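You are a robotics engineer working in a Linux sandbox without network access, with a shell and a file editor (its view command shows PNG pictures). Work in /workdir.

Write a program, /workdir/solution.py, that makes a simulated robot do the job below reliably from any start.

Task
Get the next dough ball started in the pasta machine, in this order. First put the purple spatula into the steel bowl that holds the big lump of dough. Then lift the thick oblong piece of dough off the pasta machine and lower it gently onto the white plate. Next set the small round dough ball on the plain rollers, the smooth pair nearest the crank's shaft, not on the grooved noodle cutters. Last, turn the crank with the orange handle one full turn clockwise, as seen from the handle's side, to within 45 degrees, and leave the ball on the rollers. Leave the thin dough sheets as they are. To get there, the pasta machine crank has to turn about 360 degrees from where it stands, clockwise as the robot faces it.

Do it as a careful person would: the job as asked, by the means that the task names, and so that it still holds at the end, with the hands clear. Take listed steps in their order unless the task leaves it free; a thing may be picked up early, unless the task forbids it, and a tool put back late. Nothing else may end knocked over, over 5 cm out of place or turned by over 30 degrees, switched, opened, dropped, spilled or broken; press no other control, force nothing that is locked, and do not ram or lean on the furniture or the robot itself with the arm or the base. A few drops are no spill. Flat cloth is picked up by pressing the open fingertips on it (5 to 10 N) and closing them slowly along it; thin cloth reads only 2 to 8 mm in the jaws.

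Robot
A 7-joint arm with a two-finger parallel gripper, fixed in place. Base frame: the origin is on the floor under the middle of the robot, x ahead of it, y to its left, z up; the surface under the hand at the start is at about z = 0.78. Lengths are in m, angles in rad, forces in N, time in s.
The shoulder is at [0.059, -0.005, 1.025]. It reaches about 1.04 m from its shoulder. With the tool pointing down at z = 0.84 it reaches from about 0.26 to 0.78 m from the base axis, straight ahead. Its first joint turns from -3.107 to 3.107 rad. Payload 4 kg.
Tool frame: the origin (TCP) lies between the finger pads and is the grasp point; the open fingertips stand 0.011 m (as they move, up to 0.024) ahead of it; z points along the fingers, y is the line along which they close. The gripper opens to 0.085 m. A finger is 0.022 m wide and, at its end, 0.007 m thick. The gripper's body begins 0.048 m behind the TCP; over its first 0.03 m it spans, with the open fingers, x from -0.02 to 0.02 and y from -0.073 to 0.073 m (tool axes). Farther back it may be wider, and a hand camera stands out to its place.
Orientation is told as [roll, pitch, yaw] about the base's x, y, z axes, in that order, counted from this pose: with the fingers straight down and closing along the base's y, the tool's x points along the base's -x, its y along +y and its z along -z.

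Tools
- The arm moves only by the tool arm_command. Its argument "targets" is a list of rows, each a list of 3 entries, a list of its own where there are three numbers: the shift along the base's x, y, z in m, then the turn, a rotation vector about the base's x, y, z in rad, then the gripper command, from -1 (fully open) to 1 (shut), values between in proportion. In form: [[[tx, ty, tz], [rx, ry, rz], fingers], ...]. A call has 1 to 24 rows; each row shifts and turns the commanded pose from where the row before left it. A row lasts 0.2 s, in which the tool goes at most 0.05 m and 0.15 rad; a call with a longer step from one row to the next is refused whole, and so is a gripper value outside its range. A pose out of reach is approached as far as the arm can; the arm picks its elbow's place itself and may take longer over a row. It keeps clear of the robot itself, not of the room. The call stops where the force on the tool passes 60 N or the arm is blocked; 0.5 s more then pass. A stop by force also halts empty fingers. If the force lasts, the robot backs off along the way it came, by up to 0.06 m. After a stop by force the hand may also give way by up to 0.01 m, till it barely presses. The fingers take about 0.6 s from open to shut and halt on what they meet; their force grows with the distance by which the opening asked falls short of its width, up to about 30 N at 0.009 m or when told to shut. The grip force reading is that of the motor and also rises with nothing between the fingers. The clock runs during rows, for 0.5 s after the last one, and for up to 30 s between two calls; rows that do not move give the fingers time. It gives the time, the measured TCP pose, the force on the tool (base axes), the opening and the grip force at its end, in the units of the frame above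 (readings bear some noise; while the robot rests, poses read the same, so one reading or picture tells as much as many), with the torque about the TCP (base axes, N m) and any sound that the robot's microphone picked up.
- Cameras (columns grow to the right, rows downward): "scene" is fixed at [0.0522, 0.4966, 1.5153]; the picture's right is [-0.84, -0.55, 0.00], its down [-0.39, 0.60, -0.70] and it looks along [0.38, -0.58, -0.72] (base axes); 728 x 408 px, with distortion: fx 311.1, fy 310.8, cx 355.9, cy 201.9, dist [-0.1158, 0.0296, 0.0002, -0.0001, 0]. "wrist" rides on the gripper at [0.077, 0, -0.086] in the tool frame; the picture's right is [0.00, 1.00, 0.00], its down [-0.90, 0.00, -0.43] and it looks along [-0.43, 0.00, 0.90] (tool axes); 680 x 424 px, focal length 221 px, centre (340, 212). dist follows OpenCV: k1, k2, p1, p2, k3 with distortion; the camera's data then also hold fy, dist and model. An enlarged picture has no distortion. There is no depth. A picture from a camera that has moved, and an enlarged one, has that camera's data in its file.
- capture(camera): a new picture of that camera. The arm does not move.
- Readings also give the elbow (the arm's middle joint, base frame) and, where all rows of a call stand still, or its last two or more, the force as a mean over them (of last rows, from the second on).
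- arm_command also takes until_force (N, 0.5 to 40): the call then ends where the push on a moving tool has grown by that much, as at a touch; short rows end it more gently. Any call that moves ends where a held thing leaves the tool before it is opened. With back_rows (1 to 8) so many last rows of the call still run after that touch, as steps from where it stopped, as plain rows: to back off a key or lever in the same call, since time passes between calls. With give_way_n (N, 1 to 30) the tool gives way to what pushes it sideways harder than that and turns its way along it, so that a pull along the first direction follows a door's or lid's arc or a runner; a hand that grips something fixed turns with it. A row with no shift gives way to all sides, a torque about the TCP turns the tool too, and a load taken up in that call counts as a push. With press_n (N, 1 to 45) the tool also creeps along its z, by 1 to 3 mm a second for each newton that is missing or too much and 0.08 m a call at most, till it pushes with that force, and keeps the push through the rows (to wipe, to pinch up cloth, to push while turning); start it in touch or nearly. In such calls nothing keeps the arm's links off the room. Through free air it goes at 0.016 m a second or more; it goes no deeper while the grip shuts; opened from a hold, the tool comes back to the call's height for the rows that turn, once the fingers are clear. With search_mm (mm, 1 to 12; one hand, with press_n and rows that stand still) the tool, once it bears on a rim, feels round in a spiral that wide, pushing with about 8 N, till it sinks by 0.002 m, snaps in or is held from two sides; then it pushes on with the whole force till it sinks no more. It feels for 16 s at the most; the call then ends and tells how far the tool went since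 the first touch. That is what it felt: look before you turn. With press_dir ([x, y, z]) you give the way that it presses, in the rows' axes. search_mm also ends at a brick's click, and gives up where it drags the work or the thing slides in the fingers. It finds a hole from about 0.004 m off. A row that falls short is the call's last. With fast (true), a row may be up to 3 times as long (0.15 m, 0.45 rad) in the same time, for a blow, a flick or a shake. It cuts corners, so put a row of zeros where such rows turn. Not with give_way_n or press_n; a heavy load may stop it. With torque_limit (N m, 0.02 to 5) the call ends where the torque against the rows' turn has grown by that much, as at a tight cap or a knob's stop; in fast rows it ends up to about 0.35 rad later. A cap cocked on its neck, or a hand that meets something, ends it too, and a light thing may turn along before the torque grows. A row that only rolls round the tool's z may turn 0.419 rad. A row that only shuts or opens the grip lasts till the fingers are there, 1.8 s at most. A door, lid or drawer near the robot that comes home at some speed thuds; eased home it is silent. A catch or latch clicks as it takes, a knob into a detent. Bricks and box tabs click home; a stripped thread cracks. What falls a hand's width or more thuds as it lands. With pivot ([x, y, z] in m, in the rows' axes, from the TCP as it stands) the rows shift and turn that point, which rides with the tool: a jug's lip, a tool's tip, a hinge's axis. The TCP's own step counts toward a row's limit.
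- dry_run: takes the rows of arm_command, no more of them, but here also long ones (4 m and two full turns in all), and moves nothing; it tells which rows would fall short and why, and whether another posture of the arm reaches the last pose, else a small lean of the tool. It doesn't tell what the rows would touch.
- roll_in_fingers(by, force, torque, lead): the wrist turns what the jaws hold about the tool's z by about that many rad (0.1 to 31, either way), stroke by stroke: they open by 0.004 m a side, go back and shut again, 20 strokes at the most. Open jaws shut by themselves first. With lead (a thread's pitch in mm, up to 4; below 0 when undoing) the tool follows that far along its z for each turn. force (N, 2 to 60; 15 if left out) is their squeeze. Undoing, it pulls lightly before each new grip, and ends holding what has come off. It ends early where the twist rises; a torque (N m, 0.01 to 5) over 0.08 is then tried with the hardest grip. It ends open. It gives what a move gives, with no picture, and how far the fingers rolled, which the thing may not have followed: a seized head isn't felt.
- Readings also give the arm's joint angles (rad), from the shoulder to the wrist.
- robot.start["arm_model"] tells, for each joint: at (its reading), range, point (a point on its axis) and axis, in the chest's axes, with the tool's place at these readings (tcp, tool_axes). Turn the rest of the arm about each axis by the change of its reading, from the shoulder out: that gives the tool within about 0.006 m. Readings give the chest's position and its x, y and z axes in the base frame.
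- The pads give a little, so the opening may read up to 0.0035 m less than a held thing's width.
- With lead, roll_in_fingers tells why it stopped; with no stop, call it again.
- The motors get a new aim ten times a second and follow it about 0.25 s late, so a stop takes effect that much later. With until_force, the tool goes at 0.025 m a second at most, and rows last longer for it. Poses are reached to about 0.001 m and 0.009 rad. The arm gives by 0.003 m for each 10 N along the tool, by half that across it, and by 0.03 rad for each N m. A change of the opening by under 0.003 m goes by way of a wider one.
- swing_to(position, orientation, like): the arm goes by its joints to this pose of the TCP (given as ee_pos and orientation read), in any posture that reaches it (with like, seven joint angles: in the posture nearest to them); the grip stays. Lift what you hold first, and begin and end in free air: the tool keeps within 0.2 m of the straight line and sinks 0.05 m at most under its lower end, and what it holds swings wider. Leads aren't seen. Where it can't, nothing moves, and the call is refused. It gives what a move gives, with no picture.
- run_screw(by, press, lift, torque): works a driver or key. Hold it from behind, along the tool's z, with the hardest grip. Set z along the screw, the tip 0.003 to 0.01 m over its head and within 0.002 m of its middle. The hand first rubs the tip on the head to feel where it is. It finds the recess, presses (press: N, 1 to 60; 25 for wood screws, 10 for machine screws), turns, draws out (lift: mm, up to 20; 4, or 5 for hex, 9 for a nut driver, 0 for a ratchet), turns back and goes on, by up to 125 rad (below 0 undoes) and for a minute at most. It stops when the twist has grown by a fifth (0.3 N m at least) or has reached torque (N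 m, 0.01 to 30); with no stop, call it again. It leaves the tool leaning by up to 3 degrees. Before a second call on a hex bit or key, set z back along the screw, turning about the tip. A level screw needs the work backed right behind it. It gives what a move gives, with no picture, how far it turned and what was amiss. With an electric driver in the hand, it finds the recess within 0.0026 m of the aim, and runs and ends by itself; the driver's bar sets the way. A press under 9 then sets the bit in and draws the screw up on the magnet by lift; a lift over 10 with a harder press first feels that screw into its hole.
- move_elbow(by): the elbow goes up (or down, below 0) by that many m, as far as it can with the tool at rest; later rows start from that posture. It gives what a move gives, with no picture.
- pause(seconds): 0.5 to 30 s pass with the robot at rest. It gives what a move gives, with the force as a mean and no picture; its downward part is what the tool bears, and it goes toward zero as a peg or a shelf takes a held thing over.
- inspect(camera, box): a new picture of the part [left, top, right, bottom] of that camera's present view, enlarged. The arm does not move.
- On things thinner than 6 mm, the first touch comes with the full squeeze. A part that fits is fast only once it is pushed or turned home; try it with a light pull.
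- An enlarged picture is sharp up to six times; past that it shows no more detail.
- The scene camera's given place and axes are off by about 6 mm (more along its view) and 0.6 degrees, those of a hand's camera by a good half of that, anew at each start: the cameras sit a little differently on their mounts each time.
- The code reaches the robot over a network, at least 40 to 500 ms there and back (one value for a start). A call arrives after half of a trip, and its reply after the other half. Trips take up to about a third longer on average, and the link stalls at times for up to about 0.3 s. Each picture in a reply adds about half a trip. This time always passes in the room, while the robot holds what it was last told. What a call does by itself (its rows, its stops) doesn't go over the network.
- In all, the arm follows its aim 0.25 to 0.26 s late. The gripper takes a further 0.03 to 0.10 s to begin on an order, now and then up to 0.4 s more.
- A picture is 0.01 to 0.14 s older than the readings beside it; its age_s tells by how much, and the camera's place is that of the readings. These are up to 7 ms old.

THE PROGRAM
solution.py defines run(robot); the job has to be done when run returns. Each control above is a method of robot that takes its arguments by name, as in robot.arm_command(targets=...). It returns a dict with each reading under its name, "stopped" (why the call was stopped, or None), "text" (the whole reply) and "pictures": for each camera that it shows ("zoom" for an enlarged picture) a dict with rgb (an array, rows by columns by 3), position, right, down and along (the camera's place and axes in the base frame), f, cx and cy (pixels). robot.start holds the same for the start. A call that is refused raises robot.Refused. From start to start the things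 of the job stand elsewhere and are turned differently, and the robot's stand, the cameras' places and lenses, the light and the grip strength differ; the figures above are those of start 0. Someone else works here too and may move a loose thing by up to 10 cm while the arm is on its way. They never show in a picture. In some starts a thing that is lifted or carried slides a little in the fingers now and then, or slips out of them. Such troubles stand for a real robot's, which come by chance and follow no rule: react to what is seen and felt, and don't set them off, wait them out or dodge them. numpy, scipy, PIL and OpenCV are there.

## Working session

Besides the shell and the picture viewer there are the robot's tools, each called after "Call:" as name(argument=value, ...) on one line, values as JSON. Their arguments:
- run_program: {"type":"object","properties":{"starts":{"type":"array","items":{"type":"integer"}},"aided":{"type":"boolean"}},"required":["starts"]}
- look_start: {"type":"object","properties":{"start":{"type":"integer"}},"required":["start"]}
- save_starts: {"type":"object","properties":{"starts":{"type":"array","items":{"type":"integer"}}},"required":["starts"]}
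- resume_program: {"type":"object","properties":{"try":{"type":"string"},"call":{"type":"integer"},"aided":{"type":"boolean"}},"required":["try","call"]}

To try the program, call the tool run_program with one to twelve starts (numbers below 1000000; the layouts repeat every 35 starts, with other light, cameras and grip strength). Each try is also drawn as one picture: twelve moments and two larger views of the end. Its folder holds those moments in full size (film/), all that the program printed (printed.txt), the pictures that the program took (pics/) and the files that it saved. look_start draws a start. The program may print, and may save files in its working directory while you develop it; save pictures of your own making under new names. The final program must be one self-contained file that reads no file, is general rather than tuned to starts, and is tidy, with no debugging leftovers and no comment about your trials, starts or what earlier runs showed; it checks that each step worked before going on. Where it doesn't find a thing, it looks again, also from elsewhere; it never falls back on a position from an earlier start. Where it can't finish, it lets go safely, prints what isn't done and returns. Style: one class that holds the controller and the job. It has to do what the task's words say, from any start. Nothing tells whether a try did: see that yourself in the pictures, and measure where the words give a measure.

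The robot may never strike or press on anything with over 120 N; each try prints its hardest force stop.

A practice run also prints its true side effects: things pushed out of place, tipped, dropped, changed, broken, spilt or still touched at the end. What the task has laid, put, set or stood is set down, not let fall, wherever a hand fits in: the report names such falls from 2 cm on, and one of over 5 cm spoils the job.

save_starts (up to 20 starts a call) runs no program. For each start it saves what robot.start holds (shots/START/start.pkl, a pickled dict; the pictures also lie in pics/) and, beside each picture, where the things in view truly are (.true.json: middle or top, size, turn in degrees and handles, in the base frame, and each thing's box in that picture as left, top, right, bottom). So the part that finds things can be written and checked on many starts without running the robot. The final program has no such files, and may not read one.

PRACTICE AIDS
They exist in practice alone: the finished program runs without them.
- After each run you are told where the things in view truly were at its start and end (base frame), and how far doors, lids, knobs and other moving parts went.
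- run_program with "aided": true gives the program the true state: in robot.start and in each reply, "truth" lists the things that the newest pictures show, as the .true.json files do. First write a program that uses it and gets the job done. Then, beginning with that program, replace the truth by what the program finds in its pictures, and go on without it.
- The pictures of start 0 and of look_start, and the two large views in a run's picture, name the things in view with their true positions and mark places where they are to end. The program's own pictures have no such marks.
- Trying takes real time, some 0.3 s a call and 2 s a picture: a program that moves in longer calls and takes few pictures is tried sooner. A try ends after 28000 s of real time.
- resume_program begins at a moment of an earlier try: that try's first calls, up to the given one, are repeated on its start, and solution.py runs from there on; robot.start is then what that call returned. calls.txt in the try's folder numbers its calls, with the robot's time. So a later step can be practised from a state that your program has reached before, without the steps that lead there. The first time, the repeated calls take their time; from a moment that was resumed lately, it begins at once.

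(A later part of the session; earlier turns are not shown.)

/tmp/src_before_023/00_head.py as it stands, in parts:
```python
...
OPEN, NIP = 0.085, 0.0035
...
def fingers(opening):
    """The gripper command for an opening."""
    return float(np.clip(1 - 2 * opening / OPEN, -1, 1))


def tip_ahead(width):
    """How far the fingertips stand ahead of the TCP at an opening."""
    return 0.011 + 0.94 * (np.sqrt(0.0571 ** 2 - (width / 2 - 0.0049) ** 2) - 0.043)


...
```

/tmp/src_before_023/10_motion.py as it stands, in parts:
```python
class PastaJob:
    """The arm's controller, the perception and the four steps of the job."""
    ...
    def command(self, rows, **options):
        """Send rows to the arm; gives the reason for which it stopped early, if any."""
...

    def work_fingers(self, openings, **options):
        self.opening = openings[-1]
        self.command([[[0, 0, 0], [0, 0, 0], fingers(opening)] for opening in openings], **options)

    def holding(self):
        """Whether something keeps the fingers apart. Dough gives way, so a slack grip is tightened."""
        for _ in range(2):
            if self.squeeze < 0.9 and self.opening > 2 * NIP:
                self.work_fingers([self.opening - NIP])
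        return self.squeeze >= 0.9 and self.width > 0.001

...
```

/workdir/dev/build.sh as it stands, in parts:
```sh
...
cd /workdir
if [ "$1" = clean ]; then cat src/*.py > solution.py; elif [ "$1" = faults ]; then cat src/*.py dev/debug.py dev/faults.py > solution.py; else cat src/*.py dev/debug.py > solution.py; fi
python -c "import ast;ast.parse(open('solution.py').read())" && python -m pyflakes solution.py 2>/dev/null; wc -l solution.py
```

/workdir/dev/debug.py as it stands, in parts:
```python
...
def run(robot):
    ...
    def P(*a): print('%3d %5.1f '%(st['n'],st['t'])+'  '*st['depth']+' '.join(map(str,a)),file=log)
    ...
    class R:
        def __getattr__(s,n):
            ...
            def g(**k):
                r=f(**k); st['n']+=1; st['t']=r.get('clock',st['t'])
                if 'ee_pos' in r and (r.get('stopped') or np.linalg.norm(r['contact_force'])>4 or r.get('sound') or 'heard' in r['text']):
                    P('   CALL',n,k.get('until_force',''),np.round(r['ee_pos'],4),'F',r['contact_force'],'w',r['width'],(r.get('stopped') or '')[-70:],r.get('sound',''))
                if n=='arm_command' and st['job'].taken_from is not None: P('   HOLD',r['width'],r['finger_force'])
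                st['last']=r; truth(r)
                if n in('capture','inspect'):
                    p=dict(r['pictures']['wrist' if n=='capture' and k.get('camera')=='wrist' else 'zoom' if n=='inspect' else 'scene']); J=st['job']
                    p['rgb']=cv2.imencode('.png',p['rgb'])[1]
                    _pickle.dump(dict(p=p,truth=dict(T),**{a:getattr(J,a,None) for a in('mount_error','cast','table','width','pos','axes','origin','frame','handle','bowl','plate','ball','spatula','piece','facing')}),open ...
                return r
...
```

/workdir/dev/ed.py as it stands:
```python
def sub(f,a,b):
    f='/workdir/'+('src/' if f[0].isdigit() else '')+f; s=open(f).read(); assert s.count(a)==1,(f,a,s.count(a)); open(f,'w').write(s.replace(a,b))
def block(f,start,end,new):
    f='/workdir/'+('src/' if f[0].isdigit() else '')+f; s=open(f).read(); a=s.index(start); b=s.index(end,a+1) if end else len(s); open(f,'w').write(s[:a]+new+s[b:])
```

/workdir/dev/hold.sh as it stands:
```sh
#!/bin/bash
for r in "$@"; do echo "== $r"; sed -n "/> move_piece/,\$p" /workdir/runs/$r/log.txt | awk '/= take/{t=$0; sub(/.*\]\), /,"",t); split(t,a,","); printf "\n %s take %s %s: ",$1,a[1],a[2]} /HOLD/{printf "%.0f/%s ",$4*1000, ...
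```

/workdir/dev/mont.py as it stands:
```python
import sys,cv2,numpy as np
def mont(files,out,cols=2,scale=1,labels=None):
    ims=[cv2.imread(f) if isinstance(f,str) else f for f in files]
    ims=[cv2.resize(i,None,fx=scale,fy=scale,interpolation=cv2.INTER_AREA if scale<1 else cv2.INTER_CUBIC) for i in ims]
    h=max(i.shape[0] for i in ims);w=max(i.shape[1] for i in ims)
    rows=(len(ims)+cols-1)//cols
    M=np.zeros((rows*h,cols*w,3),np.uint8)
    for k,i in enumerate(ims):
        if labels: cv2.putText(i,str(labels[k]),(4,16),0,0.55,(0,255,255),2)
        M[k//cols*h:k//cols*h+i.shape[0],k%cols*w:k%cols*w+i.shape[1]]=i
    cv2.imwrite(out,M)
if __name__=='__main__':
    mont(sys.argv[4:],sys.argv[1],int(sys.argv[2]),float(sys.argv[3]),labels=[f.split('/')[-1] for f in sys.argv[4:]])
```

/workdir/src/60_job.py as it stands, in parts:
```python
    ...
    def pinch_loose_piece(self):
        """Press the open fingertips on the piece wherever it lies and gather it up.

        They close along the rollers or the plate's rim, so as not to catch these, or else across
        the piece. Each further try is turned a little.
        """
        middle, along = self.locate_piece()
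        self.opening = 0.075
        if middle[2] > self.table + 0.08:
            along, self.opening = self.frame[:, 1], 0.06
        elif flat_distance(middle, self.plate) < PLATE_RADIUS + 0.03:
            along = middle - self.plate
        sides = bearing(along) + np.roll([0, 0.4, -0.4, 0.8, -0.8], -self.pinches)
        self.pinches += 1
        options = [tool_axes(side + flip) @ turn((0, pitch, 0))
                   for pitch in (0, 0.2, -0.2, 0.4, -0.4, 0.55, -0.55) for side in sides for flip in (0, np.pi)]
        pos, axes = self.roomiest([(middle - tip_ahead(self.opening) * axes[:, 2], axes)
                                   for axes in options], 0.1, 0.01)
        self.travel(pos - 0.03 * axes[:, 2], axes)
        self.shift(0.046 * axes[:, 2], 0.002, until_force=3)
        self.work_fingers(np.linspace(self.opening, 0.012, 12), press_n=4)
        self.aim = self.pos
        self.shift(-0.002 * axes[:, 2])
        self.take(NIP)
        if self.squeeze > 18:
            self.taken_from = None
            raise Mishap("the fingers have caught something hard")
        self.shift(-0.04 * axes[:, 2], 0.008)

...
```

Call:
run_program(starts=[0,3,4,7,11,14], aided=true)

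```text
start 0: the program ran to its end; ended at 288 s after 166 calls; force stops 0; side effects: none; picture: runs/024_start0/film.png
truly, at the start (base frame, m): purple spatula middle [0.599, -0.142, 0.784], turned 69.0 degrees; floury dough bowl middle [0.646, 0.18, 0.827], turned 153.0 degrees; flattened dough piece middle [0.532, -0.397, 0.901]; side plate middle [0.329, 0.061, 0.79], turned -25.0 degrees; dough ball middle [0.864, 0.057, 0.795]; pasta machine rollers top [0.566, -0.384, 0.893], turned -93.0 degrees; pasta machine crank middle [0.503, -0.345, 0.871], turned to -0.0 degrees (shut 0.0, open 360.0)
truly, at the end (base frame, m): purple spatula middle [0.635, 0.236, 0.867], turned 51.0 degrees; floury dough bowl middle [0.646, 0.18, 0.827], turned 153.0 degrees; flattened dough piece middle [0.329, 0.056, 0.795]; side plate middle [0.329, 0.061, 0.79], turned -25.0 degrees; dough ball middle [0.864, 0.057, 0.795]; pasta machine rollers top [0.566, -0.384, 0.893], turned -93.0 degrees; pasta machine crank middle [0.503, -0.345, 0.871], turned to -0.4 degrees (shut 0.0, open 360.0); plain roller middle [0.566, -0.398, 0.88], turned to -0.4 degrees (shut 0.0, open 360.0); dough sheet middle [0.676, -0.135, 0.782]; dough sheet middle [0.74, -0.136, 0.782]; right wide noodle roller middle [0.562, -0.467, 0.887], turned to 0.0 degrees (shut 0.0, open 360.0); left fine noodle roller middle [0.561, -0.485, 0.887], turned to 0.0 degrees (shut 0.0, open 360.0); right fine noodle roller middle [0.56, -0.502, 0.887], turned to 0.0 degrees (shut 0.0, open 360.0); dough lump middle [0.657, 0.166, 0.827]; dough sheet middle [0.804, -0.126, 0.782]
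truly, parts that move: pasta machine crank turns from 0 (shut) to 360 (open) degrees: -0 at the start, -0.4 to -0 on the way, -0.4 at the end; plain roller turns from 0 (shut) to 360 (open) degrees: -0 at the start, -0.4 to -0 on the way, -0.4 at the end; left wide noodle roller turns from 0 (shut) to 360 (open) degrees: 0 at the start, 0 to 0 on the way, 0 at the end; right wide noodle roller turns from 0 (shut) to 360 (open) degrees: 0 at the start, 0 to 0 on the way, 0 at the end; thickness dial turns from 0 (shut) to 270 (open) degrees: 45 at the start, 45 to 45 on the way, 45 at the end; left fine noodle roller turns from 0 (shut) to 360 (open) degrees: 0 at the start, 0 to 0 on the way, 0 at the end; right fine noodle roller turns from 0 (shut) to 360 (open) degrees: 0 at the start, 0 to 0 on the way, 0 at the end
Starting over: the fingers are empty.
Starting over: the fingers are empty.
The job is done.

start 3: the program ran to its end; ended at 275 s after 162 calls; force stops 0; side effects: none; picture: runs/024_start3/film.png
truly, at the start (base frame, m): purple spatula middle [0.536, -0.233, 0.784], turned -83.0 degrees; floury dough bowl middle [0.629, 0.109, 0.827], turned 107.0 degrees; flattened dough piece middle [0.532, -0.447, 0.901]; side plate middle [0.289, 0.089, 0.79], turned -179.0 degrees; dough ball middle [0.864, 0.007, 0.795]; pasta machine rollers top [0.566, -0.434, 0.893], turned -93.0 degrees; pasta machine crank middle [0.503, -0.395, 0.871], turned to -0.0 degrees (shut 0.0, open 360.0); plain roller middle [0.566, -0.448, 0.88], turned to -0.0 degrees (shut 0.0, open 360.0); dough sheet middle [0.676, -0.185, 0.782]; left wide noodle roller middle [0.563, -0.5, 0.887], turned to 0.0 degrees (shut 0.0, open 360.0); thickness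 dial middle [0.668, -0.436, 0.88], turned to 45.0 degrees (shut 0.0, open 270.0); right wide noodle roller middle [0.562, -0.517, 0.887], turned to 0.0 degrees (shut 0.0, open 360.0); dough lump middle [0.627, 0.092, 0.827]; left fine noodle roller middle [0.561, -0.535, 0.887], turned to 0.0 degrees (shut 0.0, open 360.0)
truly, at the end (base frame, m): purple spatula middle [0.577, 0.091, 0.868], turned -115.0 degrees; floury dough bowl middle [0.629, 0.109, 0.827], turned 107.0 degrees; flattened dough piece middle [0.295, 0.077, 0.797]; side plate middle [0.289, 0.089, 0.79], turned -179.0 degrees; dough ball middle [0.864, 0.007, 0.795]; pasta machine rollers top [0.566, -0.434, 0.893], turned -93.0 degrees; pasta machine crank middle [0.503, -0.395, 0.871], turned to -0.3 degrees (shut 0.0, open 360.0); dough lump middle [0.627, 0.092, 0.827]; dough sheet middle [0.676, -0.185, 0.782]; dough sheet middle [0.74, -0.186, 0.782]; plain roller middle [0.566, -0.448, 0.88], turned to -0.3 degrees (shut 0.0, open 360.0); dough sheet middle [0.804, -0.176, 0.782]
truly, parts that move: pasta machine crank turns from 0 (shut) to 360 (open) degrees: -0 at the start, -0.3 to -0 on the way, -0.3 at the end; plain roller turns from 0 (shut) to 360 (open) degrees: -0 at the start, -0.3 to -0 on the way, -0.3 at the end; left wide noodle roller turns from 0 (shut) to 360 (open) degrees: 0 at the start, 0 to 0 on the way, 0 at the end; thickness dial turns from 0 (shut) to 270 (open) degrees: 45 at the start, 45 to 45 on the way, 45 at the end; right wide noodle roller turns from 0 (shut) to 360 (open) degrees: 0 at the start, 0 to 0 on the way, 0 at the end; left fine noodle roller turns from 0 (shut) to 360 (open) degrees: 0 at the start, 0 to 0 on the way, 0 at the end; right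 fine noodle roller turns from 0 (shut) to 360 (open) degrees: 0 at the start, 0 to 0 on the way, 0 at the end
Starting over: the fingers are empty.
Starting over: the fingers are empty.
The job is done.

start 4: the program ran to its end; ended at 303 s after 168 calls; force stops 0; side effects: none; picture: runs/024_start4/film.png
truly, at the start (base frame, m): purple spatula middle [0.603, -0.146, 0.784], turned -113.0 degrees; floury dough bowl middle [0.758, 0.166, 0.827], turned -176.0 degrees; flattened dough piece middle [0.582, -0.447, 0.901]; side plate middle [0.337, -0.077, 0.79], turned -6.0 degrees; dough ball middle [0.914, 0.007, 0.795]; pasta machine rollers top [0.616, -0.434, 0.893], turned -93.0 degrees; pasta machine crank middle [0.553, -0.395, 0.871], turned to -0.0 degrees (shut 0.0, open 360.0)
truly, at the end (base frame, m): purple spatula middle [0.723, 0.207, 0.868], turned 79.0 degrees; floury dough bowl middle [0.758, 0.166, 0.827], turned -176.0 degrees; flattened dough piece middle [0.338, -0.057, 0.795]; side plate middle [0.339, -0.052, 0.79], turned -33.0 degrees; dough ball middle [0.914, 0.007, 0.795]; pasta machine rollers top [0.616, -0.434, 0.893], turned -93.0 degrees; pasta machine crank middle [0.553, -0.395, 0.871], turned to -0.3 degrees (shut 0.0, open 360.0); dough lump middle [0.774, 0.16, 0.827]; dough sheet middle [0.726, -0.185, 0.782]; dough sheet middle [0.79, -0.186, 0.782]
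truly, parts that move: pasta machine crank turns from 0 (shut) to 360 (open) degrees: -0 at the start, -0.3 to -0 on the way, -0.3 at the end; plain roller turns from 0 (shut) to 360 (open) degrees: -0 at the start, -0.3 to -0 on the way, -0.3 at the end; thickness dial turns from 0 (shut) to 270 (open) degrees: 45 at the start, 45 to 45 on the way, 45 at the end; right wide noodle roller turns from 0 (shut) to 360 (open) degrees: 0 at the start, 0 to 0 on the way, 0 at the end; right fine noodle roller turns from 0 (shut) to 360 (open) degrees: 0 at the start, 0 to 0 on the way, 0 at the end; left wide noodle roller turns from 0 (shut) to 360 (open) degrees: 0 at the start, 0 to 0 on the way, 0 at the end; left fine noodle roller turns from 0 (shut) to 360 (open) degrees: 0 at the start, 0 to 0 on the way, 0 at the end
Starting over: the fingers are empty.
Starting over: the fingers are empty.
The job is done.

start 7: the program ran to its end; ended at 247 s after 159 calls; force stops 0; side effects: none; picture: runs/024_start7/film.png
truly, at the start (base frame, m): purple spatula middle [0.532, -0.083, 0.784], turned 61.0 degrees; floury dough bowl middle [0.608, 0.208, 0.827], turned -90.0 degrees; flattened dough piece middle [0.532, -0.397, 0.901]; side plate middle [0.299, 0.035, 0.79], turned -69.0 degrees; dough ball middle [0.864, 0.057, 0.795]; pasta machine rollers top [0.566, -0.384, 0.893], turned -93.0 degrees; pasta machine crank middle [0.503, -0.345, 0.871], turned to -0.0 degrees (shut 0.0, open 360.0); plain roller middle [0.566, -0.398, 0.88], turned to -0.0 degrees (shut 0.0, open 360.0)
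truly, at the end (base frame, m): purple spatula middle [0.665, 0.206, 0.868], turned 43.0 degrees; floury dough bowl middle [0.608, 0.208, 0.827], turned -90.0 degrees; flattened dough piece middle [0.293, 0.06, 0.798]; side plate middle [0.299, 0.035, 0.79], turned -69.0 degrees; dough ball middle [0.864, 0.057, 0.795]; pasta machine rollers top [0.566, -0.384, 0.893], turned -93.0 degrees; pasta machine crank middle [0.503, -0.345, 0.871], turned to -0.5 degrees (shut 0.0, open 360.0); dough sheet middle [0.676, -0.135, 0.782]; plain roller middle [0.566, -0.398, 0.88], turned to -0.5 degrees (shut 0.0, open 360.0); dough sheet middle [0.74, -0.136, 0.782]; right wide noodle roller middle [0.562, -0.467, 0.887], turned to 0.0 degrees (shut 0.0, open 360.0); left fine noodle roller middle [0.561, -0.485, 0.887], turned to 0.0 degrees (shut 0.0, open 360.0); dough sheet middle [0.804, -0.126, 0.782]; dough lump middle [0.616, 0.224, 0.827]; right fine noodle roller middle [0.56, -0.502, 0.887], turned to 0.0 degrees (shut 0.0, open 360.0)
truly, parts that move: pasta machine crank turns from 0 (shut) to 360 (open) degrees: -0 at the start, -0.5 to -0 on the way, -0.5 at the end; plain roller turns from 0 (shut) to 360 (open) degrees: -0 at the start, -0.5 to -0 on the way, -0.5 at the end; thickness dial turns from 0 (shut) to 270 (open) degrees: 45 at the start, 45 to 45 on the way, 45 at the end; left wide noodle roller turns from 0 (shut) to 360 (open) degrees: 0 at the start, 0 to 0 on the way, 0 at the end; right wide noodle roller turns from 0 (shut) to 360 (open) degrees: 0 at the start, 0 to 0 on the way, 0 at the end; left fine noodle roller turns from 0 (shut) to 360 (open) degrees: 0 at the start, 0 to 0 on the way, 0 at the end; right fine noodle roller turns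 from 0 (shut) to 360 (open) degrees: 0 at the start, 0 to 0 on the way, 0 at the end
Starting over: the fingers are empty.
Starting over: the fingers are empty.
The job is done.

start 11: the program ran to its end; ended at 294 s after 166 calls; force stops 1, the hardest at 60 N; side effects: none; picture: runs/024_start11/film.png
truly, at the start (base frame, m): purple spatula middle [0.522, -0.196, 0.784], turned -151.0 degrees; floury dough bowl middle [0.625, 0.08, 0.827], turned 84.0 degrees; flattened dough piece middle [0.532, -0.447, 0.901]; side plate middle [0.33, -0.06, 0.79], turned -90.0 degrees; dough ball middle [0.864, 0.007, 0.795]; pasta machine rollers top [0.566, -0.434, 0.893], turned -93.0 degrees; pasta machine crank middle [0.503, -0.395, 0.871], turned to -0.0 degrees (shut 0.0, open 360.0); dough lump middle [0.616, 0.065, 0.827]; dough sheet middle [0.676, -0.185, 0.782]
truly, at the end (base frame, m): purple spatula middle [0.559, 0.096, 0.868], turned -147.0 degrees; floury dough bowl middle [0.625, 0.08, 0.827], turned 84.0 degrees; flattened dough piece middle [0.331, -0.063, 0.8]; side plate middle [0.33, -0.06, 0.79], turned -90.0 degrees; dough ball middle [0.864, 0.007, 0.795]; pasta machine rollers top [0.566, -0.434, 0.893], turned -93.0 degrees; pasta machine crank middle [0.503, -0.395, 0.871], turned to -0.3 degrees (shut 0.0, open 360.0); dough lump middle [0.616, 0.065, 0.827]; dough sheet middle [0.676, -0.185, 0.782]; dough sheet middle [0.74, -0.185, 0.782]; plain roller middle [0.566, -0.448, 0.88], turned to -0.3 degrees (shut 0.0, open 360.0); thickness dial middle [0.668, -0.436, 0.88], turned to 45.0 degrees (shut 0.0, open 270.0); dough sheet middle [0.804, -0.176, 0.782]
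truly, parts that move: pasta machine crank turns from 0 (shut) to 360 (open) degrees: -0 at the start, -0.3 to -0 on the way, -0.3 at the end; plain roller turns from 0 (shut) to 360 (open) degrees: -0 at the start, -0.3 to -0 on the way, -0.3 at the end; thickness dial turns from 0 (shut) to 270 (open) degrees: 45 at the start, 45 to 45 on the way, 45 at the end; right wide noodle roller turns from 0 (shut) to 360 (open) degrees: 0 at the start, 0 to 0 on the way, 0 at the end; left fine noodle roller turns from 0 (shut) to 360 (open) degrees: 0 at the start, 0 to 0 on the way, 0 at the end; right fine noodle roller turns from 0 (shut) to 360 (open) degrees: 0 at the start, 0 to 0 on the way, 0 at the end; left wide noodle roller turns from 0 (shut) to 360 (open) degrees: 0 at the start, 0 to 0 on the way, 0 at the end
Starting over: the fingers are empty.
Starting over: the fingers are empty.
The job is done.

start 14: the program ran to its end; ended at 263 s after 163 calls; force stops 0; side effects: none; picture: runs/024_start14/film.png
truly, at the start (base frame, m): purple spatula middle [0.577, -0.206, 0.784], turned 83.0 degrees; floury dough bowl middle [0.622, 0.118, 0.827], turned -5.0 degrees; flattened dough piece middle [0.532, -0.447, 0.901]; side plate middle [0.325, 0.086, 0.79], turned 41.0 degrees; dough ball middle [0.864, 0.007, 0.795]; pasta machine rollers top [0.566, -0.434, 0.893], turned -93.0 degrees; pasta machine crank middle [0.503, -0.395, 0.871], turned to -0.0 degrees (shut 0.0, open 360.0); dough lump middle [0.607, 0.127, 0.827]
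truly, at the end (base frame, m): purple spatula middle [0.652, 0.183, 0.869], turned 113.0 degrees; floury dough bowl middle [0.622, 0.118, 0.827], turned -5.0 degrees; flattened dough piece middle [0.324, 0.065, 0.794]; side plate middle [0.325, 0.086, 0.79], turned 41.0 degrees; dough ball middle [0.864, 0.007, 0.795]; pasta machine rollers top [0.566, -0.434, 0.893], turned -93.0 degrees; pasta machine crank middle [0.503, -0.395, 0.871], turned to -0.7 degrees (shut 0.0, open 360.0); plain roller middle [0.566, -0.448, 0.88], turned to -0.7 degrees (shut 0.0, open 360.0); dough sheet middle [0.676, -0.185, 0.782]; thickness dial middle [0.668, -0.436, 0.88], turned to 45.0 degrees (shut 0.0, open 270.0); dough sheet middle [0.74, -0.186, 0.782]; right wide noodle roller middle [0.562, -0.517, 0.887], turned to 0.0 degrees (shut 0.0, open 360.0); dough lump middle [0.606, 0.126, 0.827]; right fine noodle roller middle [0.56, -0.552, 0.887], turned to 0.0 degrees (shut 0.0, open 360.0); dough sheet middle [0.804, -0.176, 0.782]
truly, parts that move: pasta machine crank turns from 0 (shut) to 360 (open) degrees: -0 at the start, -0.7 to -0 on the way, -0.7 at the end; plain roller turns from 0 (shut) to 360 (open) degrees: -0 at the start, -0.7 to -0 on the way, -0.7 at the end; thickness dial turns from 0 (shut) to 270 (open) degrees: 45 at the start, 45 to 45 on the way, 45 at the end; right wide noodle roller turns from 0 (shut) to 360 (open) degrees: 0 at the start, 0 to 0 on the way, 0 at the end; left wide noodle roller turns from 0 (shut) to 360 (open) degrees: 0 at the start, 0 to 0 on the way, 0 at the end; left fine noodle roller turns from 0 (shut) to 360 (open) degrees: 0 at the start, 0 to 0 on the way, 0 at the end; right fine noodle roller turns from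 0 (shut) to 360 (open) degrees: 0 at the start, 0 to 0 on the way, 0 at the end
Starting over: the fingers are empty.
Starting over: the fingers are empty.
The job is done.
```

```bash
cd /workdir && dev/hold.sh 024_start11 024_start4 024_start14 024_start7 024_start0 024_start3 | grep -E "==|take|locate_piece|!" | cut -c1-150; grep -n "CALL" runs/024_start11/log.txt | cut -c1-200 | tail -22
```

```text
== 024_start11
 70 take 0.0056  7.0: 5/7.0 (z.911) 5/6.7 (z.95) 5/6.6 (z.948) 5/5.8 (z.947) INJ (z.906) 4/0.0 REL 
     96 locate_piece ([ 0.5619 -0.3973 0.9048] [-0.9999 0.0121 0. ])  
 105 take 0.0046  5.7: 5/5.3 (z.941) 5/4.5 (z.94) 5/4.7 (z.941) INJ (z.789) 4/0.1 REL 
     136 locate_piece ([ 0.5762 -0.3168 0.7898] [-0.922 0.3873 -0. ])  
 145 take 0.006  10.7: 6/10.9 (z.829) 6/10.8 (z.952) 6/9.8 (z.949) 6/10.3 6/10.2 6/9.7 (z.949) 6/9.4 6/9.9 (z.951) 6/9.9 
== 024_start4
 70 take 0.005  11.3: 4/9.3 (z.913) 4/8.8 (z.952) 4/8.2 (z.948) 4/7.7 4/8.2 (z.944) 4/8.2 4/7.6 (z.944) 4/8.0 4/7.9 
     110 locate_piece ([ 0.4233 -0.0914 0.7895] [-0.9865 -0.1637 0. ])  
     120 ! pinch_loose_piece Mishap('the fingers are empty')  (z.799) (z.803) REL 
     144 locate_piece ([ 0.4118 -0.0818 0.7895] [-0.8463 -0.5326 0. ])  
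 153 take 0.0031  17.4: 3/10.8 (z.835) 
== 024_start14
 73 take 0.0057  9.5: 5/8.4 (z.913) 5/8.2 (z.951) 5/7.1 (z.95) 5/7.3 (z.95) INJ (z.903) 4/0.0 REL 
     99 locate_piece ([ 0.5495 -0.4195 0.9058] [-1. 0.0065 0. ])  
 107 take 0.0039  5.3: 4/5.1 (z.934) 4/4.7 (z.93) 4/4.7 (z.929) INJ (z.799) 4/0.1 REL 
     138 locate_piece ([ 0.5874 -0.3267 0.7905] [ 0.4618 -0.887 0. ])  
 146 take 0.0054  14.6: 5/13.5 (z.841) 5/12.3 (z.965) 5/11.9 (z.961) 5/11.7 (z.961) 
== 024_start7
 72 take 0.0063  8.2: 5/7.1 (z.911) 5/6.4 (z.951) 5/6.4 (z.949) 5/5.8 (z.949) INJ (z.904) 3/0.0 REL 
     98 locate_piece ([ 0.5399 -0.3804 0.9 ] [-0.9956 0.0937 -0. ])  
 106 take 0.0064  7.8: 6/6.4 (z.939) 5/5.2 (z.937) 5/5.6 (z.937) INJ (z.797) 3/0.0 REL 
     136 locate_piece ([ 0.5443 -0.2027 0.7878] [-0.4994 -0.8664 0. ])  
 145 take 0.0068  12.8: 6/12.5 (z.839) 
== 024_start0
 71 take 0.0055  7.9: 5/6.7 (z.911) 5/7.1 (z.95) 5/6.3 (z.948) 5/6.2 (z.949) INJ (z.787) 4/0.1 REL 
     103 locate_piece ([ 0.5793 -0.2554 0.7894] [-0.9963 0.0859 0. ])  
 112 take 0.0057  8.6: 6/7.3 (z.827) 5/6.9 (z.95) 5/7.6 5/7.2 (z.948) INJ (z.789) 4/0.0 REL 
     141 locate_piece ([ 0.5611 -0.1979 0.7894] [-1. -0.01 -0. ])  
 151 take 0.0058  6.5: 5/5.9 (z.829) 
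== 024_start3
 69 take 0.0052  10.0: 5/8.8 (z.911) 4/8.0 (z.95) 4/8.1 (z.948) 4/7.3 (z.947) INJ (z.787) 4/0.1 REL 
     99 locate_piece ([ 0.5645 -0.3165 0.7895] [-0.9883 0.1528 -0. ])  
 108 take 0.0052  12.4: 5/10.6 (z.827) 5/9.4 (z.95) 5/9.9 (z.948) 5/9.7 (z.947) INJ (z.792) 4/0.1 REL 
     140 locate_piece ([ 0.4946 -0.125 0.7895] [-0.9992 -0.0401 0. ])  
 148 take 0.0052  8.4: 4/8.0 (z.832) 
29: 38  85.0        CALL arm_command 3 [ 0.5164 -0.1982  0.8031] F [0.2, 0.2, 0.4] w 0.0363 ommanded pose now lies on the row's line, as far along as the tool got 
43: 47 101.4      CALL arm_command 2.5 [0.5575 0.0946 0.893 ] F [-1.4, -1.4, -0.2] w 0.02 ommanded pose now lies on the row's line, as far along as the tool got 
59: 68 130.8        CALL arm_command 3 [ 0.5298 -0.4443  0.9212] F [0.0, 1.7, 1.3] w 0.0365 ommanded pose now lies on the row's line, as far along as the tool got 
60: 69 133.1        CALL arm_command  [ 0.5314 -0.4414  0.9231] F [2.2, 5.5, 3.1] w 0.0052  
62: 70 134.2        CALL arm_command  [ 0.5313 -0.4418  0.9232] F [1.6, 4.6, 3.8] w 0.0056  
94:101 181.3        CALL arm_command 3 [ 0.5618 -0.3973  0.9273] F [0.0, -0.9, 1.1] w 0.0604 ommanded pose now lies on the row's line, as far along as the tool got 
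125:141 248.2        CALL arm_command 3 [ 0.5723 -0.3141  0.7991] F [-0.8, -0.7, 1.3] w 0.0754 ommanded pose now lies on the row's line, as far along as the tool got 
126:142 253.6        CALL arm_command  [ 0.5719 -0.3118  0.8076] F [0.0, 1.2, 3.2] w 0.0099 s are from after the stop); the commanded pose is now the measured one 
151:159 284.8      CALL arm_command 2 [ 0.3297 -0.0594  0.8186] F [0.2, -0.2, 0.4] w 0.0057 ommanded pose now lies on the row's line, as far along as the tool got 
```

```bash
cd /workdir && sed -n '140,144p' runs/024_start11/calls.txt | cut -c1-400; grep -n -B3 -A8 "CALL arm_command  \[ 0.5719" runs/024_start11/log.txt | cut -c1-200; python dev/rp.py 024_start11 130 136
```

```text
140 243.4 s arm_command
141 248.2 s arm_command
142 253.6 s arm_command
143 254.5 s arm_command
144 256.4 s arm_command
123-136 231.3     = locate_piece ([ 0.5762 -0.3168  0.7898] [-0.922   0.3873 -0.    ]) 
124-136 231.3     = roomiest ([ 0.5723 -0.3127  0.8033] <(3, 3)>) [-0.8  0.4]
125-141 248.2        CALL arm_command 3 [ 0.5723 -0.3141  0.7991] F [-0.8, -0.7, 1.3] w 0.0754 ommanded pose now lies on the row's line, as far along as the tool got 
126:142 253.6        CALL arm_command  [ 0.5719 -0.3118  0.8076] F [0.0, 1.2, 3.2] w 0.0099 s are from after the stop); the commanded pose is now the measured one 
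127-142 253.6        TRUE flattened dough piece [0.578, -0.32, 0.792]   
128-145 257.9        HOLD 0.006 10.7
129-145 257.9     = take None (([ 0.5707, -0.3117,  0.8087]), 0.006, 10.7, [-0.176, 0.777, 0.494, 1.731, -0.637, 0.37, 0.234])
130-146 259.6        HOLD 0.006 10.9
131-146 259.6        TRUE flattened dough piece [0.566, -0.309, 0.829]   
132-147 261.4      HOLD 0.006 10.8
133-147 261.4      TRUE flattened dough piece [0.53, -0.272, 0.952]   
134-148 264.2      HOLD 0.006 9.8Traceback (most recent call last):
  File "/workdir/dev/rp.py", line 30, in <module>
    j,V,I,T=rp(run,*cs); sheet([(c,i[...,::-1]) for c,i in zip(cs,I)],cols=min(3,len(cs)))
            ~~^^^^^^^^^
  File "/workdir/dev/rp.py", line 11, in rp
    d=pickle.load(open(f'/workdir/runs/{run}/v{c:03d}.pkl','rb')); p=d.pop('p'); T=d.pop('truth')
                  ~~~~^^^^^^^^^^^^^^^^^^^^^^^^^^^^^^^^^^^^^^^^^^
FileNotFoundError: [Errno 2] No such file or directory: '/workdir/runs/024_start11/v130.pkl'
```

View /tmp/m.png

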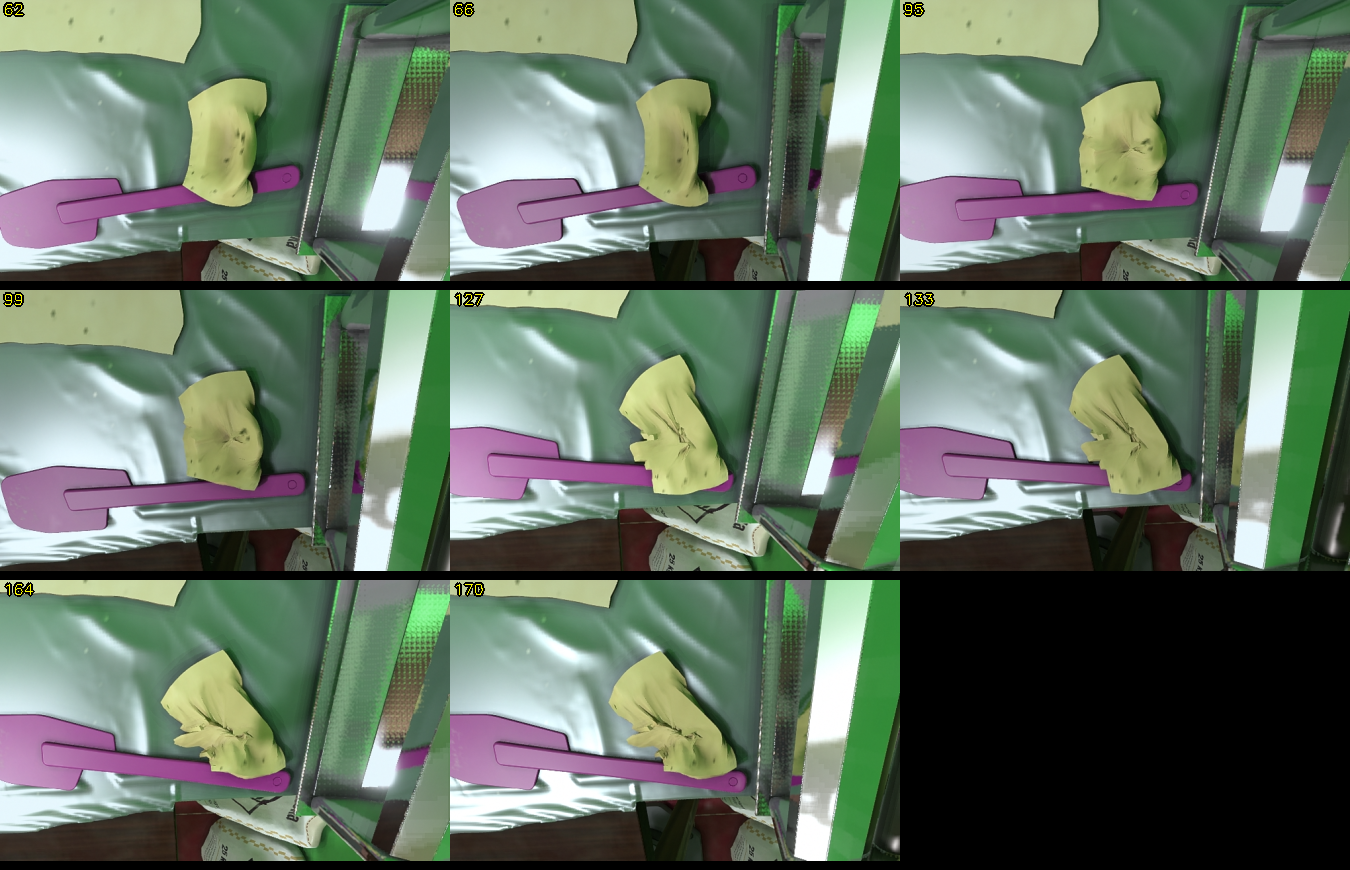

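```bash
cd /workdir && cat > /tmp/e4.py <<'EOF'
import sys; sys.path.insert(0,'/workdir/dev')
from ed import *
block('10_motion.py','    def work_fingers(self','    def holding(self):','''    def gather(self, opening):
        """Close the fingertips along what they rest on, drawing back as they reach further ahead."""
        openings = np.linspace(self.opening, opening, 14)
        self.opening = opening
        self.command([[(-ahead * self.aim_axes[:, 2]).tolist(), [0, 0, 0], fingers(width)]
                      for ahead, width in zip(np.diff(tip_ahead(openings)), openings[1:])], press_n=4)
        self.aim = self.pos

''')
sub('10_motion.py','''                self.work_fingers([self.opening - NIP])
''','''                self.opening -= NIP
                self.command([[[0, 0, 0], [0, 0, 0], fingers(self.opening)]])
''')
sub('60_job.py','''        self.work_fingers(np.linspace(self.opening, 0.012, 12), press_n=4)
        self.aim = self.pos
''','''        self.gather(0.012)
''')
sub('dev/debug.py',"if n=='arm_command' and st['job']","if 'press_n' in k: P('   PRESS',np.round(r['ee_pos'],4),r['contact_force'],r['width'],r['finger_force'],r['text'][:300].replace(chr(10),' '))\n                if n=='arm_command' and st['job']")
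EOF
python /tmp/e4.py; cat > dev/faults.py <<'EOF'

FAULTS={1:[('move_piece',[(0.0,0.1),(-0.02,0.2)])],6:[('move_piece',[(-0.01,0.12),(-0.1,0.3)])],8:[('move_piece',['plate'])],12:[('move_piece',[(-0.03,-0.03),(-0.01,0.17)])],11:[('move_piece',[(-0.01,0.03),(0,0.11)])],18:[('move_piece',[(-0.03,0.0),(-0.02,0.08)])]}
TRIES=8
PastaJob.turn_crank=lambda self:None
PastaJob.crank_turned=lambda self:True
PastaJob.move_ball=lambda self:None
PastaJob.ball_on_rollers=lambda self:True
EOF
dev/build.sh faults
```

```text
1322 solution.py
```

Call:
run_program(starts=[1,6,8,11,12,18], aided=true)

```text
start 1: the program ran to its end; ended at 250 s after 167 calls; force stops 0; side effects: none; picture: runs/025_start1/film.png
truly, at the start (base frame, m): purple spatula middle [0.193, -0.389, 0.784], turned 132.0 degrees; floury dough bowl middle [0.455, -0.322, 0.827], turned -137.0 degrees; flattened dough piece middle [0.06, -0.692, 0.901]; side plate middle [0.221, -0.185, 0.79], turned -45.0 degrees; dough ball middle [0.616, -0.606, 0.795]; pasta machine rollers top [0.094, -0.707, 0.893], turned -138.0 degrees; pasta machine crank middle [0.077, -0.635, 0.871], turned to -0.0 degrees (shut 0.0, open 360.0); dough lump middle [0.472, -0.317, 0.827]
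truly, at the end (base frame, m): purple spatula middle [0.517, -0.355, 0.87], turned 20.0 degrees; floury dough bowl middle [0.455, -0.322, 0.827], turned -137.0 degrees; flattened dough piece middle [0.223, -0.182, 0.799]; side plate middle [0.221, -0.185, 0.79], turned -45.0 degrees; dough ball middle [0.616, -0.606, 0.795]; pasta machine rollers top [0.094, -0.707, 0.893], turned -138.0 degrees; pasta machine crank middle [0.077, -0.635, 0.871], turned to -0.3 degrees (shut 0.0, open 360.0); dough lump middle [0.472, -0.316, 0.827]; dough sheet middle [0.347, -0.608, 0.782]; dough sheet middle [0.392, -0.654, 0.782]; plain roller middle [0.083, -0.717, 0.88], turned to -0.3 degrees (shut 0.0, open 360.0)
truly, parts that move: pasta machine crank turns from 0 (shut) to 360 (open) degrees: -0 at the start, -0.3 to -0 on the way, -0.3 at the end; plain roller turns from 0 (shut) to 360 (open) degrees: -0 at the start, -0.3 to -0 on the way, -0.3 at the end; right wide noodle roller turns from 0 (shut) to 360 (open) degrees: 0 at the start, 0 to 0 on the way, 0 at the end; left fine noodle roller turns from 0 (shut) to 360 (open) degrees: 0 at the start, 0 to 0 on the way, 0 at the end; right fine noodle roller turns from 0 (shut) to 360 (open) degrees: 0 at the start, 0 to 0 on the way, 0 at the end; thickness dial turns from 0 (shut) to 270 (open) degrees: 45 at the start, 45 to 45 on the way, 45 at the end; left wide noodle roller turns from 0 (shut) to 360 (open) degrees: 0 at the start, 0 to 0 on the way, 0 at the end
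Starting over: the fingers are empty.
Starting over: the fingers are empty.
The job is done.

start 6: the program ran to its end; ended at 305 s after 170 calls; force stops 0; side effects: none; picture: runs/025_start6/film.png
truly, at the start (base frame, m): purple spatula middle [0.533, -0.216, 0.784], turned 88.0 degrees; floury dough bowl middle [0.649, 0.142, 0.827], turned 10.0 degrees; flattened dough piece middle [0.532, -0.447, 0.901]; side plate middle [0.304, -0.109, 0.79], turned 158.0 degrees; dough ball middle [0.864, 0.007, 0.795]; pasta machine rollers top [0.566, -0.434, 0.893], turned -93.0 degrees; pasta machine crank middle [0.503, -0.395, 0.871], turned to -0.0 degrees (shut 0.0, open 360.0); plain roller middle [0.566, -0.448, 0.88], turned to -0.0 degrees (shut 0.0, open 360.0); left wide noodle roller middle [0.563, -0.5, 0.887], turned to 0.0 degrees (shut 0.0, open 360.0); dough sheet middle [0.676, -0.185, 0.782]; thickness dial middle [0.668, -0.436, 0.88], turned to 45.0 degrees (shut 0.0, open 270.0); right wide noodle roller middle [0.562, -0.517, 0.887], turned to 0.0 degrees (shut 0.0, open 360.0); left fine noodle roller middle [0.561, -0.535, 0.887], turned to 0.0 degrees (shut 0.0, open 360.0)
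truly, at the end (base frame, m): purple spatula middle [0.641, 0.198, 0.868], turned 144.0 degrees; floury dough bowl middle [0.649, 0.142, 0.827], turned 10.0 degrees; flattened dough piece middle [0.305, -0.109, 0.795]; side plate middle [0.304, -0.109, 0.79], turned 158.0 degrees; dough ball middle [0.864, 0.007, 0.795]; pasta machine rollers top [0.566, -0.434, 0.893], turned -93.0 degrees; pasta machine crank middle [0.503, -0.395, 0.871], turned to -0.3 degrees (shut 0.0, open 360.0); plain roller middle [0.566, -0.448, 0.88], turned to -0.3 degrees (shut 0.0, open 360.0); dough sheet middle [0.676, -0.185, 0.782]; thickness dial middle [0.668, -0.436, 0.88], turned to 45.0 degrees (shut 0.0, open 270.0); right wide noodle roller middle [0.562, -0.517, 0.887], turned to 0.0 degrees (shut 0.0, open 360.0); dough sheet middle [0.74, -0.186, 0.782]; right fine noodle roller middle [0.56, -0.552, 0.887], turned to 0.0 degrees (shut 0.0, open 360.0); baking powder lid middle [0.75, -0.485, 0.884], turned 100.0 degrees; dough sheet middle [0.804, -0.176, 0.782]
truly, parts that move: pasta machine crank turns from 0 (shut) to 360 (open) degrees: -0 at the start, -0.3 to -0 on the way, -0.3 at the end; plain roller turns from 0 (shut) to 360 (open) degrees: -0 at the start, -0.3 to -0 on the way, -0.3 at the end; left wide noodle roller turns from 0 (shut) to 360 (open) degrees: 0 at the start, 0 to 0 on the way, 0 at the end; thickness dial turns from 0 (shut) to 270 (open) degrees: 45 at the start, 45 to 45 on the way, 45 at the end; right wide noodle roller turns from 0 (shut) to 360 (open) degrees: 0 at the start, 0 to 0 on the way, 0 at the end; left fine noodle roller turns from 0 (shut) to 360 (open) degrees: 0 at the start, 0 to 0 on the way, 0 at the end; right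 fine noodle roller turns from 0 (shut) to 360 (open) degrees: 0 at the start, 0 to 0 on the way, 0 at the end
Starting over: the fingers are empty.
Starting over: the fingers are empty.
The job is done.

start 8: the program ran to its end; ended at 229 s after 131 calls; force stops 0; side effects: none; picture: runs/025_start8/film.png
truly, at the start (base frame, m): purple spatula middle [0.591, -0.178, 0.785], turned 11.0 degrees; floury dough bowl middle [0.572, 0.136, 0.827], turned 162.0 degrees; flattened dough piece middle [0.582, -0.447, 0.901]; side plate middle [0.324, -0.153, 0.79], turned 90.0 degrees; dough ball middle [0.914, 0.007, 0.795]; pasta machine rollers top [0.616, -0.434, 0.893], turned -93.0 degrees; pasta machine crank middle [0.553, -0.395, 0.871], turned to -0.0 degrees (shut 0.0, open 360.0)
truly, at the end (base frame, m): purple spatula middle [0.548, 0.086, 0.868], turned -69.0 degrees; floury dough bowl middle [0.572, 0.136, 0.827], turned 162.0 degrees; flattened dough piece middle [0.324, -0.154, 0.795]; side plate middle [0.324, -0.153, 0.79], turned 90.0 degrees; dough ball middle [0.914, 0.007, 0.795]; pasta machine rollers top [0.616, -0.434, 0.893], turned -93.0 degrees; pasta machine crank middle [0.553, -0.395, 0.871], turned to -0.3 degrees (shut 0.0, open 360.0); dough lump middle [0.585, 0.124, 0.827]; dough sheet middle [0.726, -0.185, 0.782]; plain roller middle [0.616, -0.448, 0.88], turned to -0.3 degrees (shut 0.0, open 360.0); dough sheet middle [0.79, -0.186, 0.782]; left wide noodle roller middle [0.613, -0.5, 0.887], turned to 0.0 degrees (shut 0.0, open 360.0); right wide noodle roller middle [0.612, -0.517, 0.887], turned to 0.0 degrees (shut 0.0, open 360.0)
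truly, parts that move: pasta machine crank turns from 0 (shut) to 360 (open) degrees: -0 at the start, -0.3 to -0 on the way, -0.3 at the end; plain roller turns from 0 (shut) to 360 (open) degrees: -0 at the start, -0.3 to -0 on the way, -0.3 at the end; left wide noodle roller turns from 0 (shut) to 360 (open) degrees: 0 at the start, 0 to 0 on the way, 0 at the end; right wide noodle roller turns from 0 (shut) to 360 (open) degrees: 0 at the start, 0 to 0 on the way, 0 at the end; left fine noodle roller turns from 0 (shut) to 360 (open) degrees: 0 at the start, 0 to 0 on the way, 0 at the end; right fine noodle roller turns from 0 (shut) to 360 (open) degrees: 0 at the start, 0 to 0 on the way, 0 at the end; thickness dial turns from 0 (shut) to 270 (open) degrees: 45 at the start, 45 to 45 on the way, 45 at the end
Starting over: the fingers are empty.
The job is done.

start 11: the program ran to its end; ended at 299 s after 175 calls; force stops 0; side effects: none; picture: runs/025_start11/film.png
truly, at the start (base frame, m): purple spatula middle [0.522, -0.196, 0.784], turned -151.0 degrees; floury dough bowl middle [0.625, 0.08, 0.827], turned 84.0 degrees; flattened dough piece middle [0.532, -0.447, 0.901]; side plate middle [0.33, -0.06, 0.79], turned -90.0 degrees; dough ball middle [0.864, 0.007, 0.795]; pasta machine rollers top [0.566, -0.434, 0.893], turned -93.0 degrees; pasta machine crank middle [0.503, -0.395, 0.871], turned to -0.0 degrees (shut 0.0, open 360.0); dough lump middle [0.616, 0.065, 0.827]; dough sheet middle [0.676, -0.185, 0.782]
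truly, at the end (base frame, m): purple spatula middle [0.569, 0.083, 0.868], turned -137.0 degrees; floury dough bowl middle [0.625, 0.08, 0.827], turned 84.0 degrees; flattened dough piece middle [0.331, -0.058, 0.798]; side plate middle [0.33, -0.06, 0.79], turned -90.0 degrees; dough ball middle [0.864, 0.007, 0.795]; pasta machine rollers top [0.566, -0.434, 0.893], turned -93.0 degrees; pasta machine crank middle [0.503, -0.395, 0.871], turned to -0.3 degrees (shut 0.0, open 360.0); dough lump middle [0.616, 0.065, 0.827]; dough sheet middle [0.676, -0.185, 0.782]; dough sheet middle [0.74, -0.185, 0.782]; plain roller middle [0.566, -0.448, 0.88], turned to -0.3 degrees (shut 0.0, open 360.0); thickness dial middle [0.668, -0.436, 0.88], turned to 45.0 degrees (shut 0.0, open 270.0); dough sheet middle [0.804, -0.176, 0.782]
truly, parts that move: pasta machine crank turns from 0 (shut) to 360 (open) degrees: -0 at the start, -0.3 to -0 on the way, -0.3 at the end; plain roller turns from 0 (shut) to 360 (open) degrees: -0 at the start, -0.3 to -0 on the way, -0.3 at the end; thickness dial turns from 0 (shut) to 270 (open) degrees: 45 at the start, 45 to 45 on the way, 45 at the end; right wide noodle roller turns from 0 (shut) to 360 (open) degrees: 0 at the start, 0 to 0 on the way, 0 at the end; left fine noodle roller turns from 0 (shut) to 360 (open) degrees: 0 at the start, 0 to 0 on the way, 0 at the end; right fine noodle roller turns from 0 (shut) to 360 (open) degrees: 0 at the start, 0 to 0 on the way, 0 at the end; left wide noodle roller turns from 0 (shut) to 360 (open) degrees: 0 at the start, 0 to 0 on the way, 0 at the end
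Starting over: the fingers are empty.
Starting over: the fingers are empty.
The job is done.

start 12: the program ran to its end; ended at 296 s after 196 calls; force stops 0; side effects: none; picture: runs/025_start12/film.png
truly, at the start (base frame, m): purple spatula middle [0.522, -0.196, 0.784], turned -151.0 degrees; floury dough bowl middle [0.666, 0.1, 0.827], turned 112.0 degrees; flattened dough piece middle [0.532, -0.447, 0.901]; side plate middle [0.311, 0.183, 0.79], turned 136.0 degrees; dough ball middle [0.864, 0.007, 0.795]; pasta machine rollers top [0.566, -0.434, 0.893], turned -93.0 degrees; pasta machine crank middle [0.503, -0.395, 0.871], turned to -0.0 degrees (shut 0.0, open 360.0)
truly, at the end (base frame, m): purple spatula middle [0.598, 0.089, 0.868], turned -124.0 degrees; floury dough bowl middle [0.666, 0.1, 0.827], turned 112.0 degrees; flattened dough piece middle [0.313, 0.184, 0.795]; side plate middle [0.311, 0.183, 0.79], turned 136.0 degrees; dough ball middle [0.864, 0.007, 0.795]; pasta machine rollers top [0.566, -0.434, 0.893], turned -93.0 degrees; pasta machine crank middle [0.503, -0.396, 0.868], turned to -8.2 degrees (shut 0.0, open 360.0); dough lump middle [0.665, 0.082, 0.827]; dough sheet middle [0.676, -0.185, 0.782]; dough sheet middle [0.74, -0.185, 0.782]; plain roller middle [0.566, -0.448, 0.88], turned to -8.2 degrees (shut 0.0, open 360.0); dough sheet middle [0.804, -0.176, 0.782]; thickness dial middle [0.668, -0.436, 0.88], turned to 45.0 degrees (shut 0.0, open 270.0)
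truly, parts that move: pasta machine crank turns from 0 (shut) to 360 (open) degrees: -0 at the start, -8.2 to -0 on the way, -8.2 at the end; plain roller turns from 0 (shut) to 360 (open) degrees: -0 at the start, -8.2 to -0 on the way, -8.2 at the end; thickness dial turns from 0 (shut) to 270 (open) degrees: 45 at the start, 45 to 45 on the way, 45 at the end; right wide noodle roller turns from 0 (shut) to 360 (open) degrees: 0 at the start, 0 to 0 on the way, 0 at the end; left fine noodle roller turns from 0 (shut) to 360 (open) degrees: 0 at the start, 0 to 0 on the way, 0 at the end; right fine noodle roller turns from 0 (shut) to 360 (open) degrees: 0 at the start, 0 to 0 on the way, 0 at the end; left wide noodle roller turns from 0 (shut) to 360 (open) degrees: 0 at the start, 0 to 0 on the way, 0 at the end
Starting over: the fingers are empty.
Starting over: stopped in row 5: the arm was blocked (hand on something outside); the commanded pose is now the measured one.
Starting over: the fingers are empty.
The job is done.

start 18: the program ran to its end; ended at 260 s after 159 calls; force stops 0; side effects: none; picture: runs/025_start18/film.png
truly, at the start (base frame, m): purple spatula middle [0.61, -0.232, 0.784], turned 81.0 degrees; floury dough bowl middle [0.665, 0.103, 0.827], turned 15.0 degrees; flattened dough piece middle [0.532, -0.447, 0.901]; side plate middle [0.373, 0.143, 0.79], turned 104.0 degrees; dough ball middle [0.864, 0.007, 0.795]; pasta machine rollers top [0.566, -0.434, 0.893], turned -93.0 degrees; pasta machine crank middle [0.503, -0.395, 0.871], turned to -0.0 degrees (shut 0.0, open 360.0); plain roller middle [0.566, -0.448, 0.88], turned to -0.0 degrees (shut 0.0, open 360.0); left wide noodle roller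 middle [0.563, -0.5, 0.887], turned to 0.0 degrees (shut 0.0, open 360.0); right wide noodle roller middle [0.562, -0.517, 0.887], turned to 0.0 degrees (shut 0.0, open 360.0); thickness dial middle [0.668, -0.436, 0.88], turned to 45.0 degrees (shut 0.0, open 270.0); left fine noodle roller middle [0.561, -0.535, 0.887], turned to 0.0 degrees (shut 0.0, open 360.0); dough sheet middle [0.676, -0.185, 0.782]; right fine noodle roller middle [0.56, -0.552, 0.887], turned to 0.0 degrees (shut 0.0, open 360.0)
truly, at the end (base frame, m): purple spatula middle [0.67, 0.173, 0.869], turned 134.0 degrees; floury dough bowl middle [0.665, 0.103, 0.827], turned 15.0 degrees; flattened dough piece middle [0.384, 0.114, 0.799]; side plate middle [0.373, 0.143, 0.79], turned 104.0 degrees; dough ball middle [0.864, 0.007, 0.795]; pasta machine rollers top [0.566, -0.434, 0.893], turned -93.0 degrees; pasta machine crank middle [0.503, -0.395, 0.871], turned to -0.6 degrees (shut 0.0, open 360.0); plain roller middle [0.566, -0.448, 0.88], turned to -0.6 degrees (shut 0.0, open 360.0); dough sheet middle [0.676, -0.185, 0.782]; thickness dial middle [0.668, -0.436, 0.88], turned to 45.0 degrees (shut 0.0, open 270.0); right wide noodle roller middle [0.562, -0.517, 0.887], turned to 0.0 degrees (shut 0.0, open 360.0); dough sheet middle [0.74, -0.186, 0.782]; dough lump middle [0.647, 0.105, 0.827]; dough sheet middle [0.804, -0.176, 0.782]
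truly, parts that move: pasta machine crank turns from 0 (shut) to 360 (open) degrees: -0 at the start, -0.6 to -0 on the way, -0.6 at the end; plain roller turns from 0 (shut) to 360 (open) degrees: -0 at the start, -0.6 to -0 on the way, -0.6 at the end; left wide noodle roller turns from 0 (shut) to 360 (open) degrees: 0 at the start, 0 to 0 on the way, 0 at the end; right wide noodle roller turns from 0 (shut) to 360 (open) degrees: 0 at the start, 0 to 0 on the way, 0 at the end; thickness dial turns from 0 (shut) to 270 (open) degrees: 45 at the start, 45 to 45 on the way, 45 at the end; left fine noodle roller turns from 0 (shut) to 360 (open) degrees: 0 at the start, 0 to 0 on the way, 0 at the end; right fine noodle roller turns from 0 (shut) to 360 (open) degrees: 0 at the start, 0 to 0 on the way, 0 at the end
Starting over: the fingers are empty.
Starting over: the fingers are empty.
The job is done.
```

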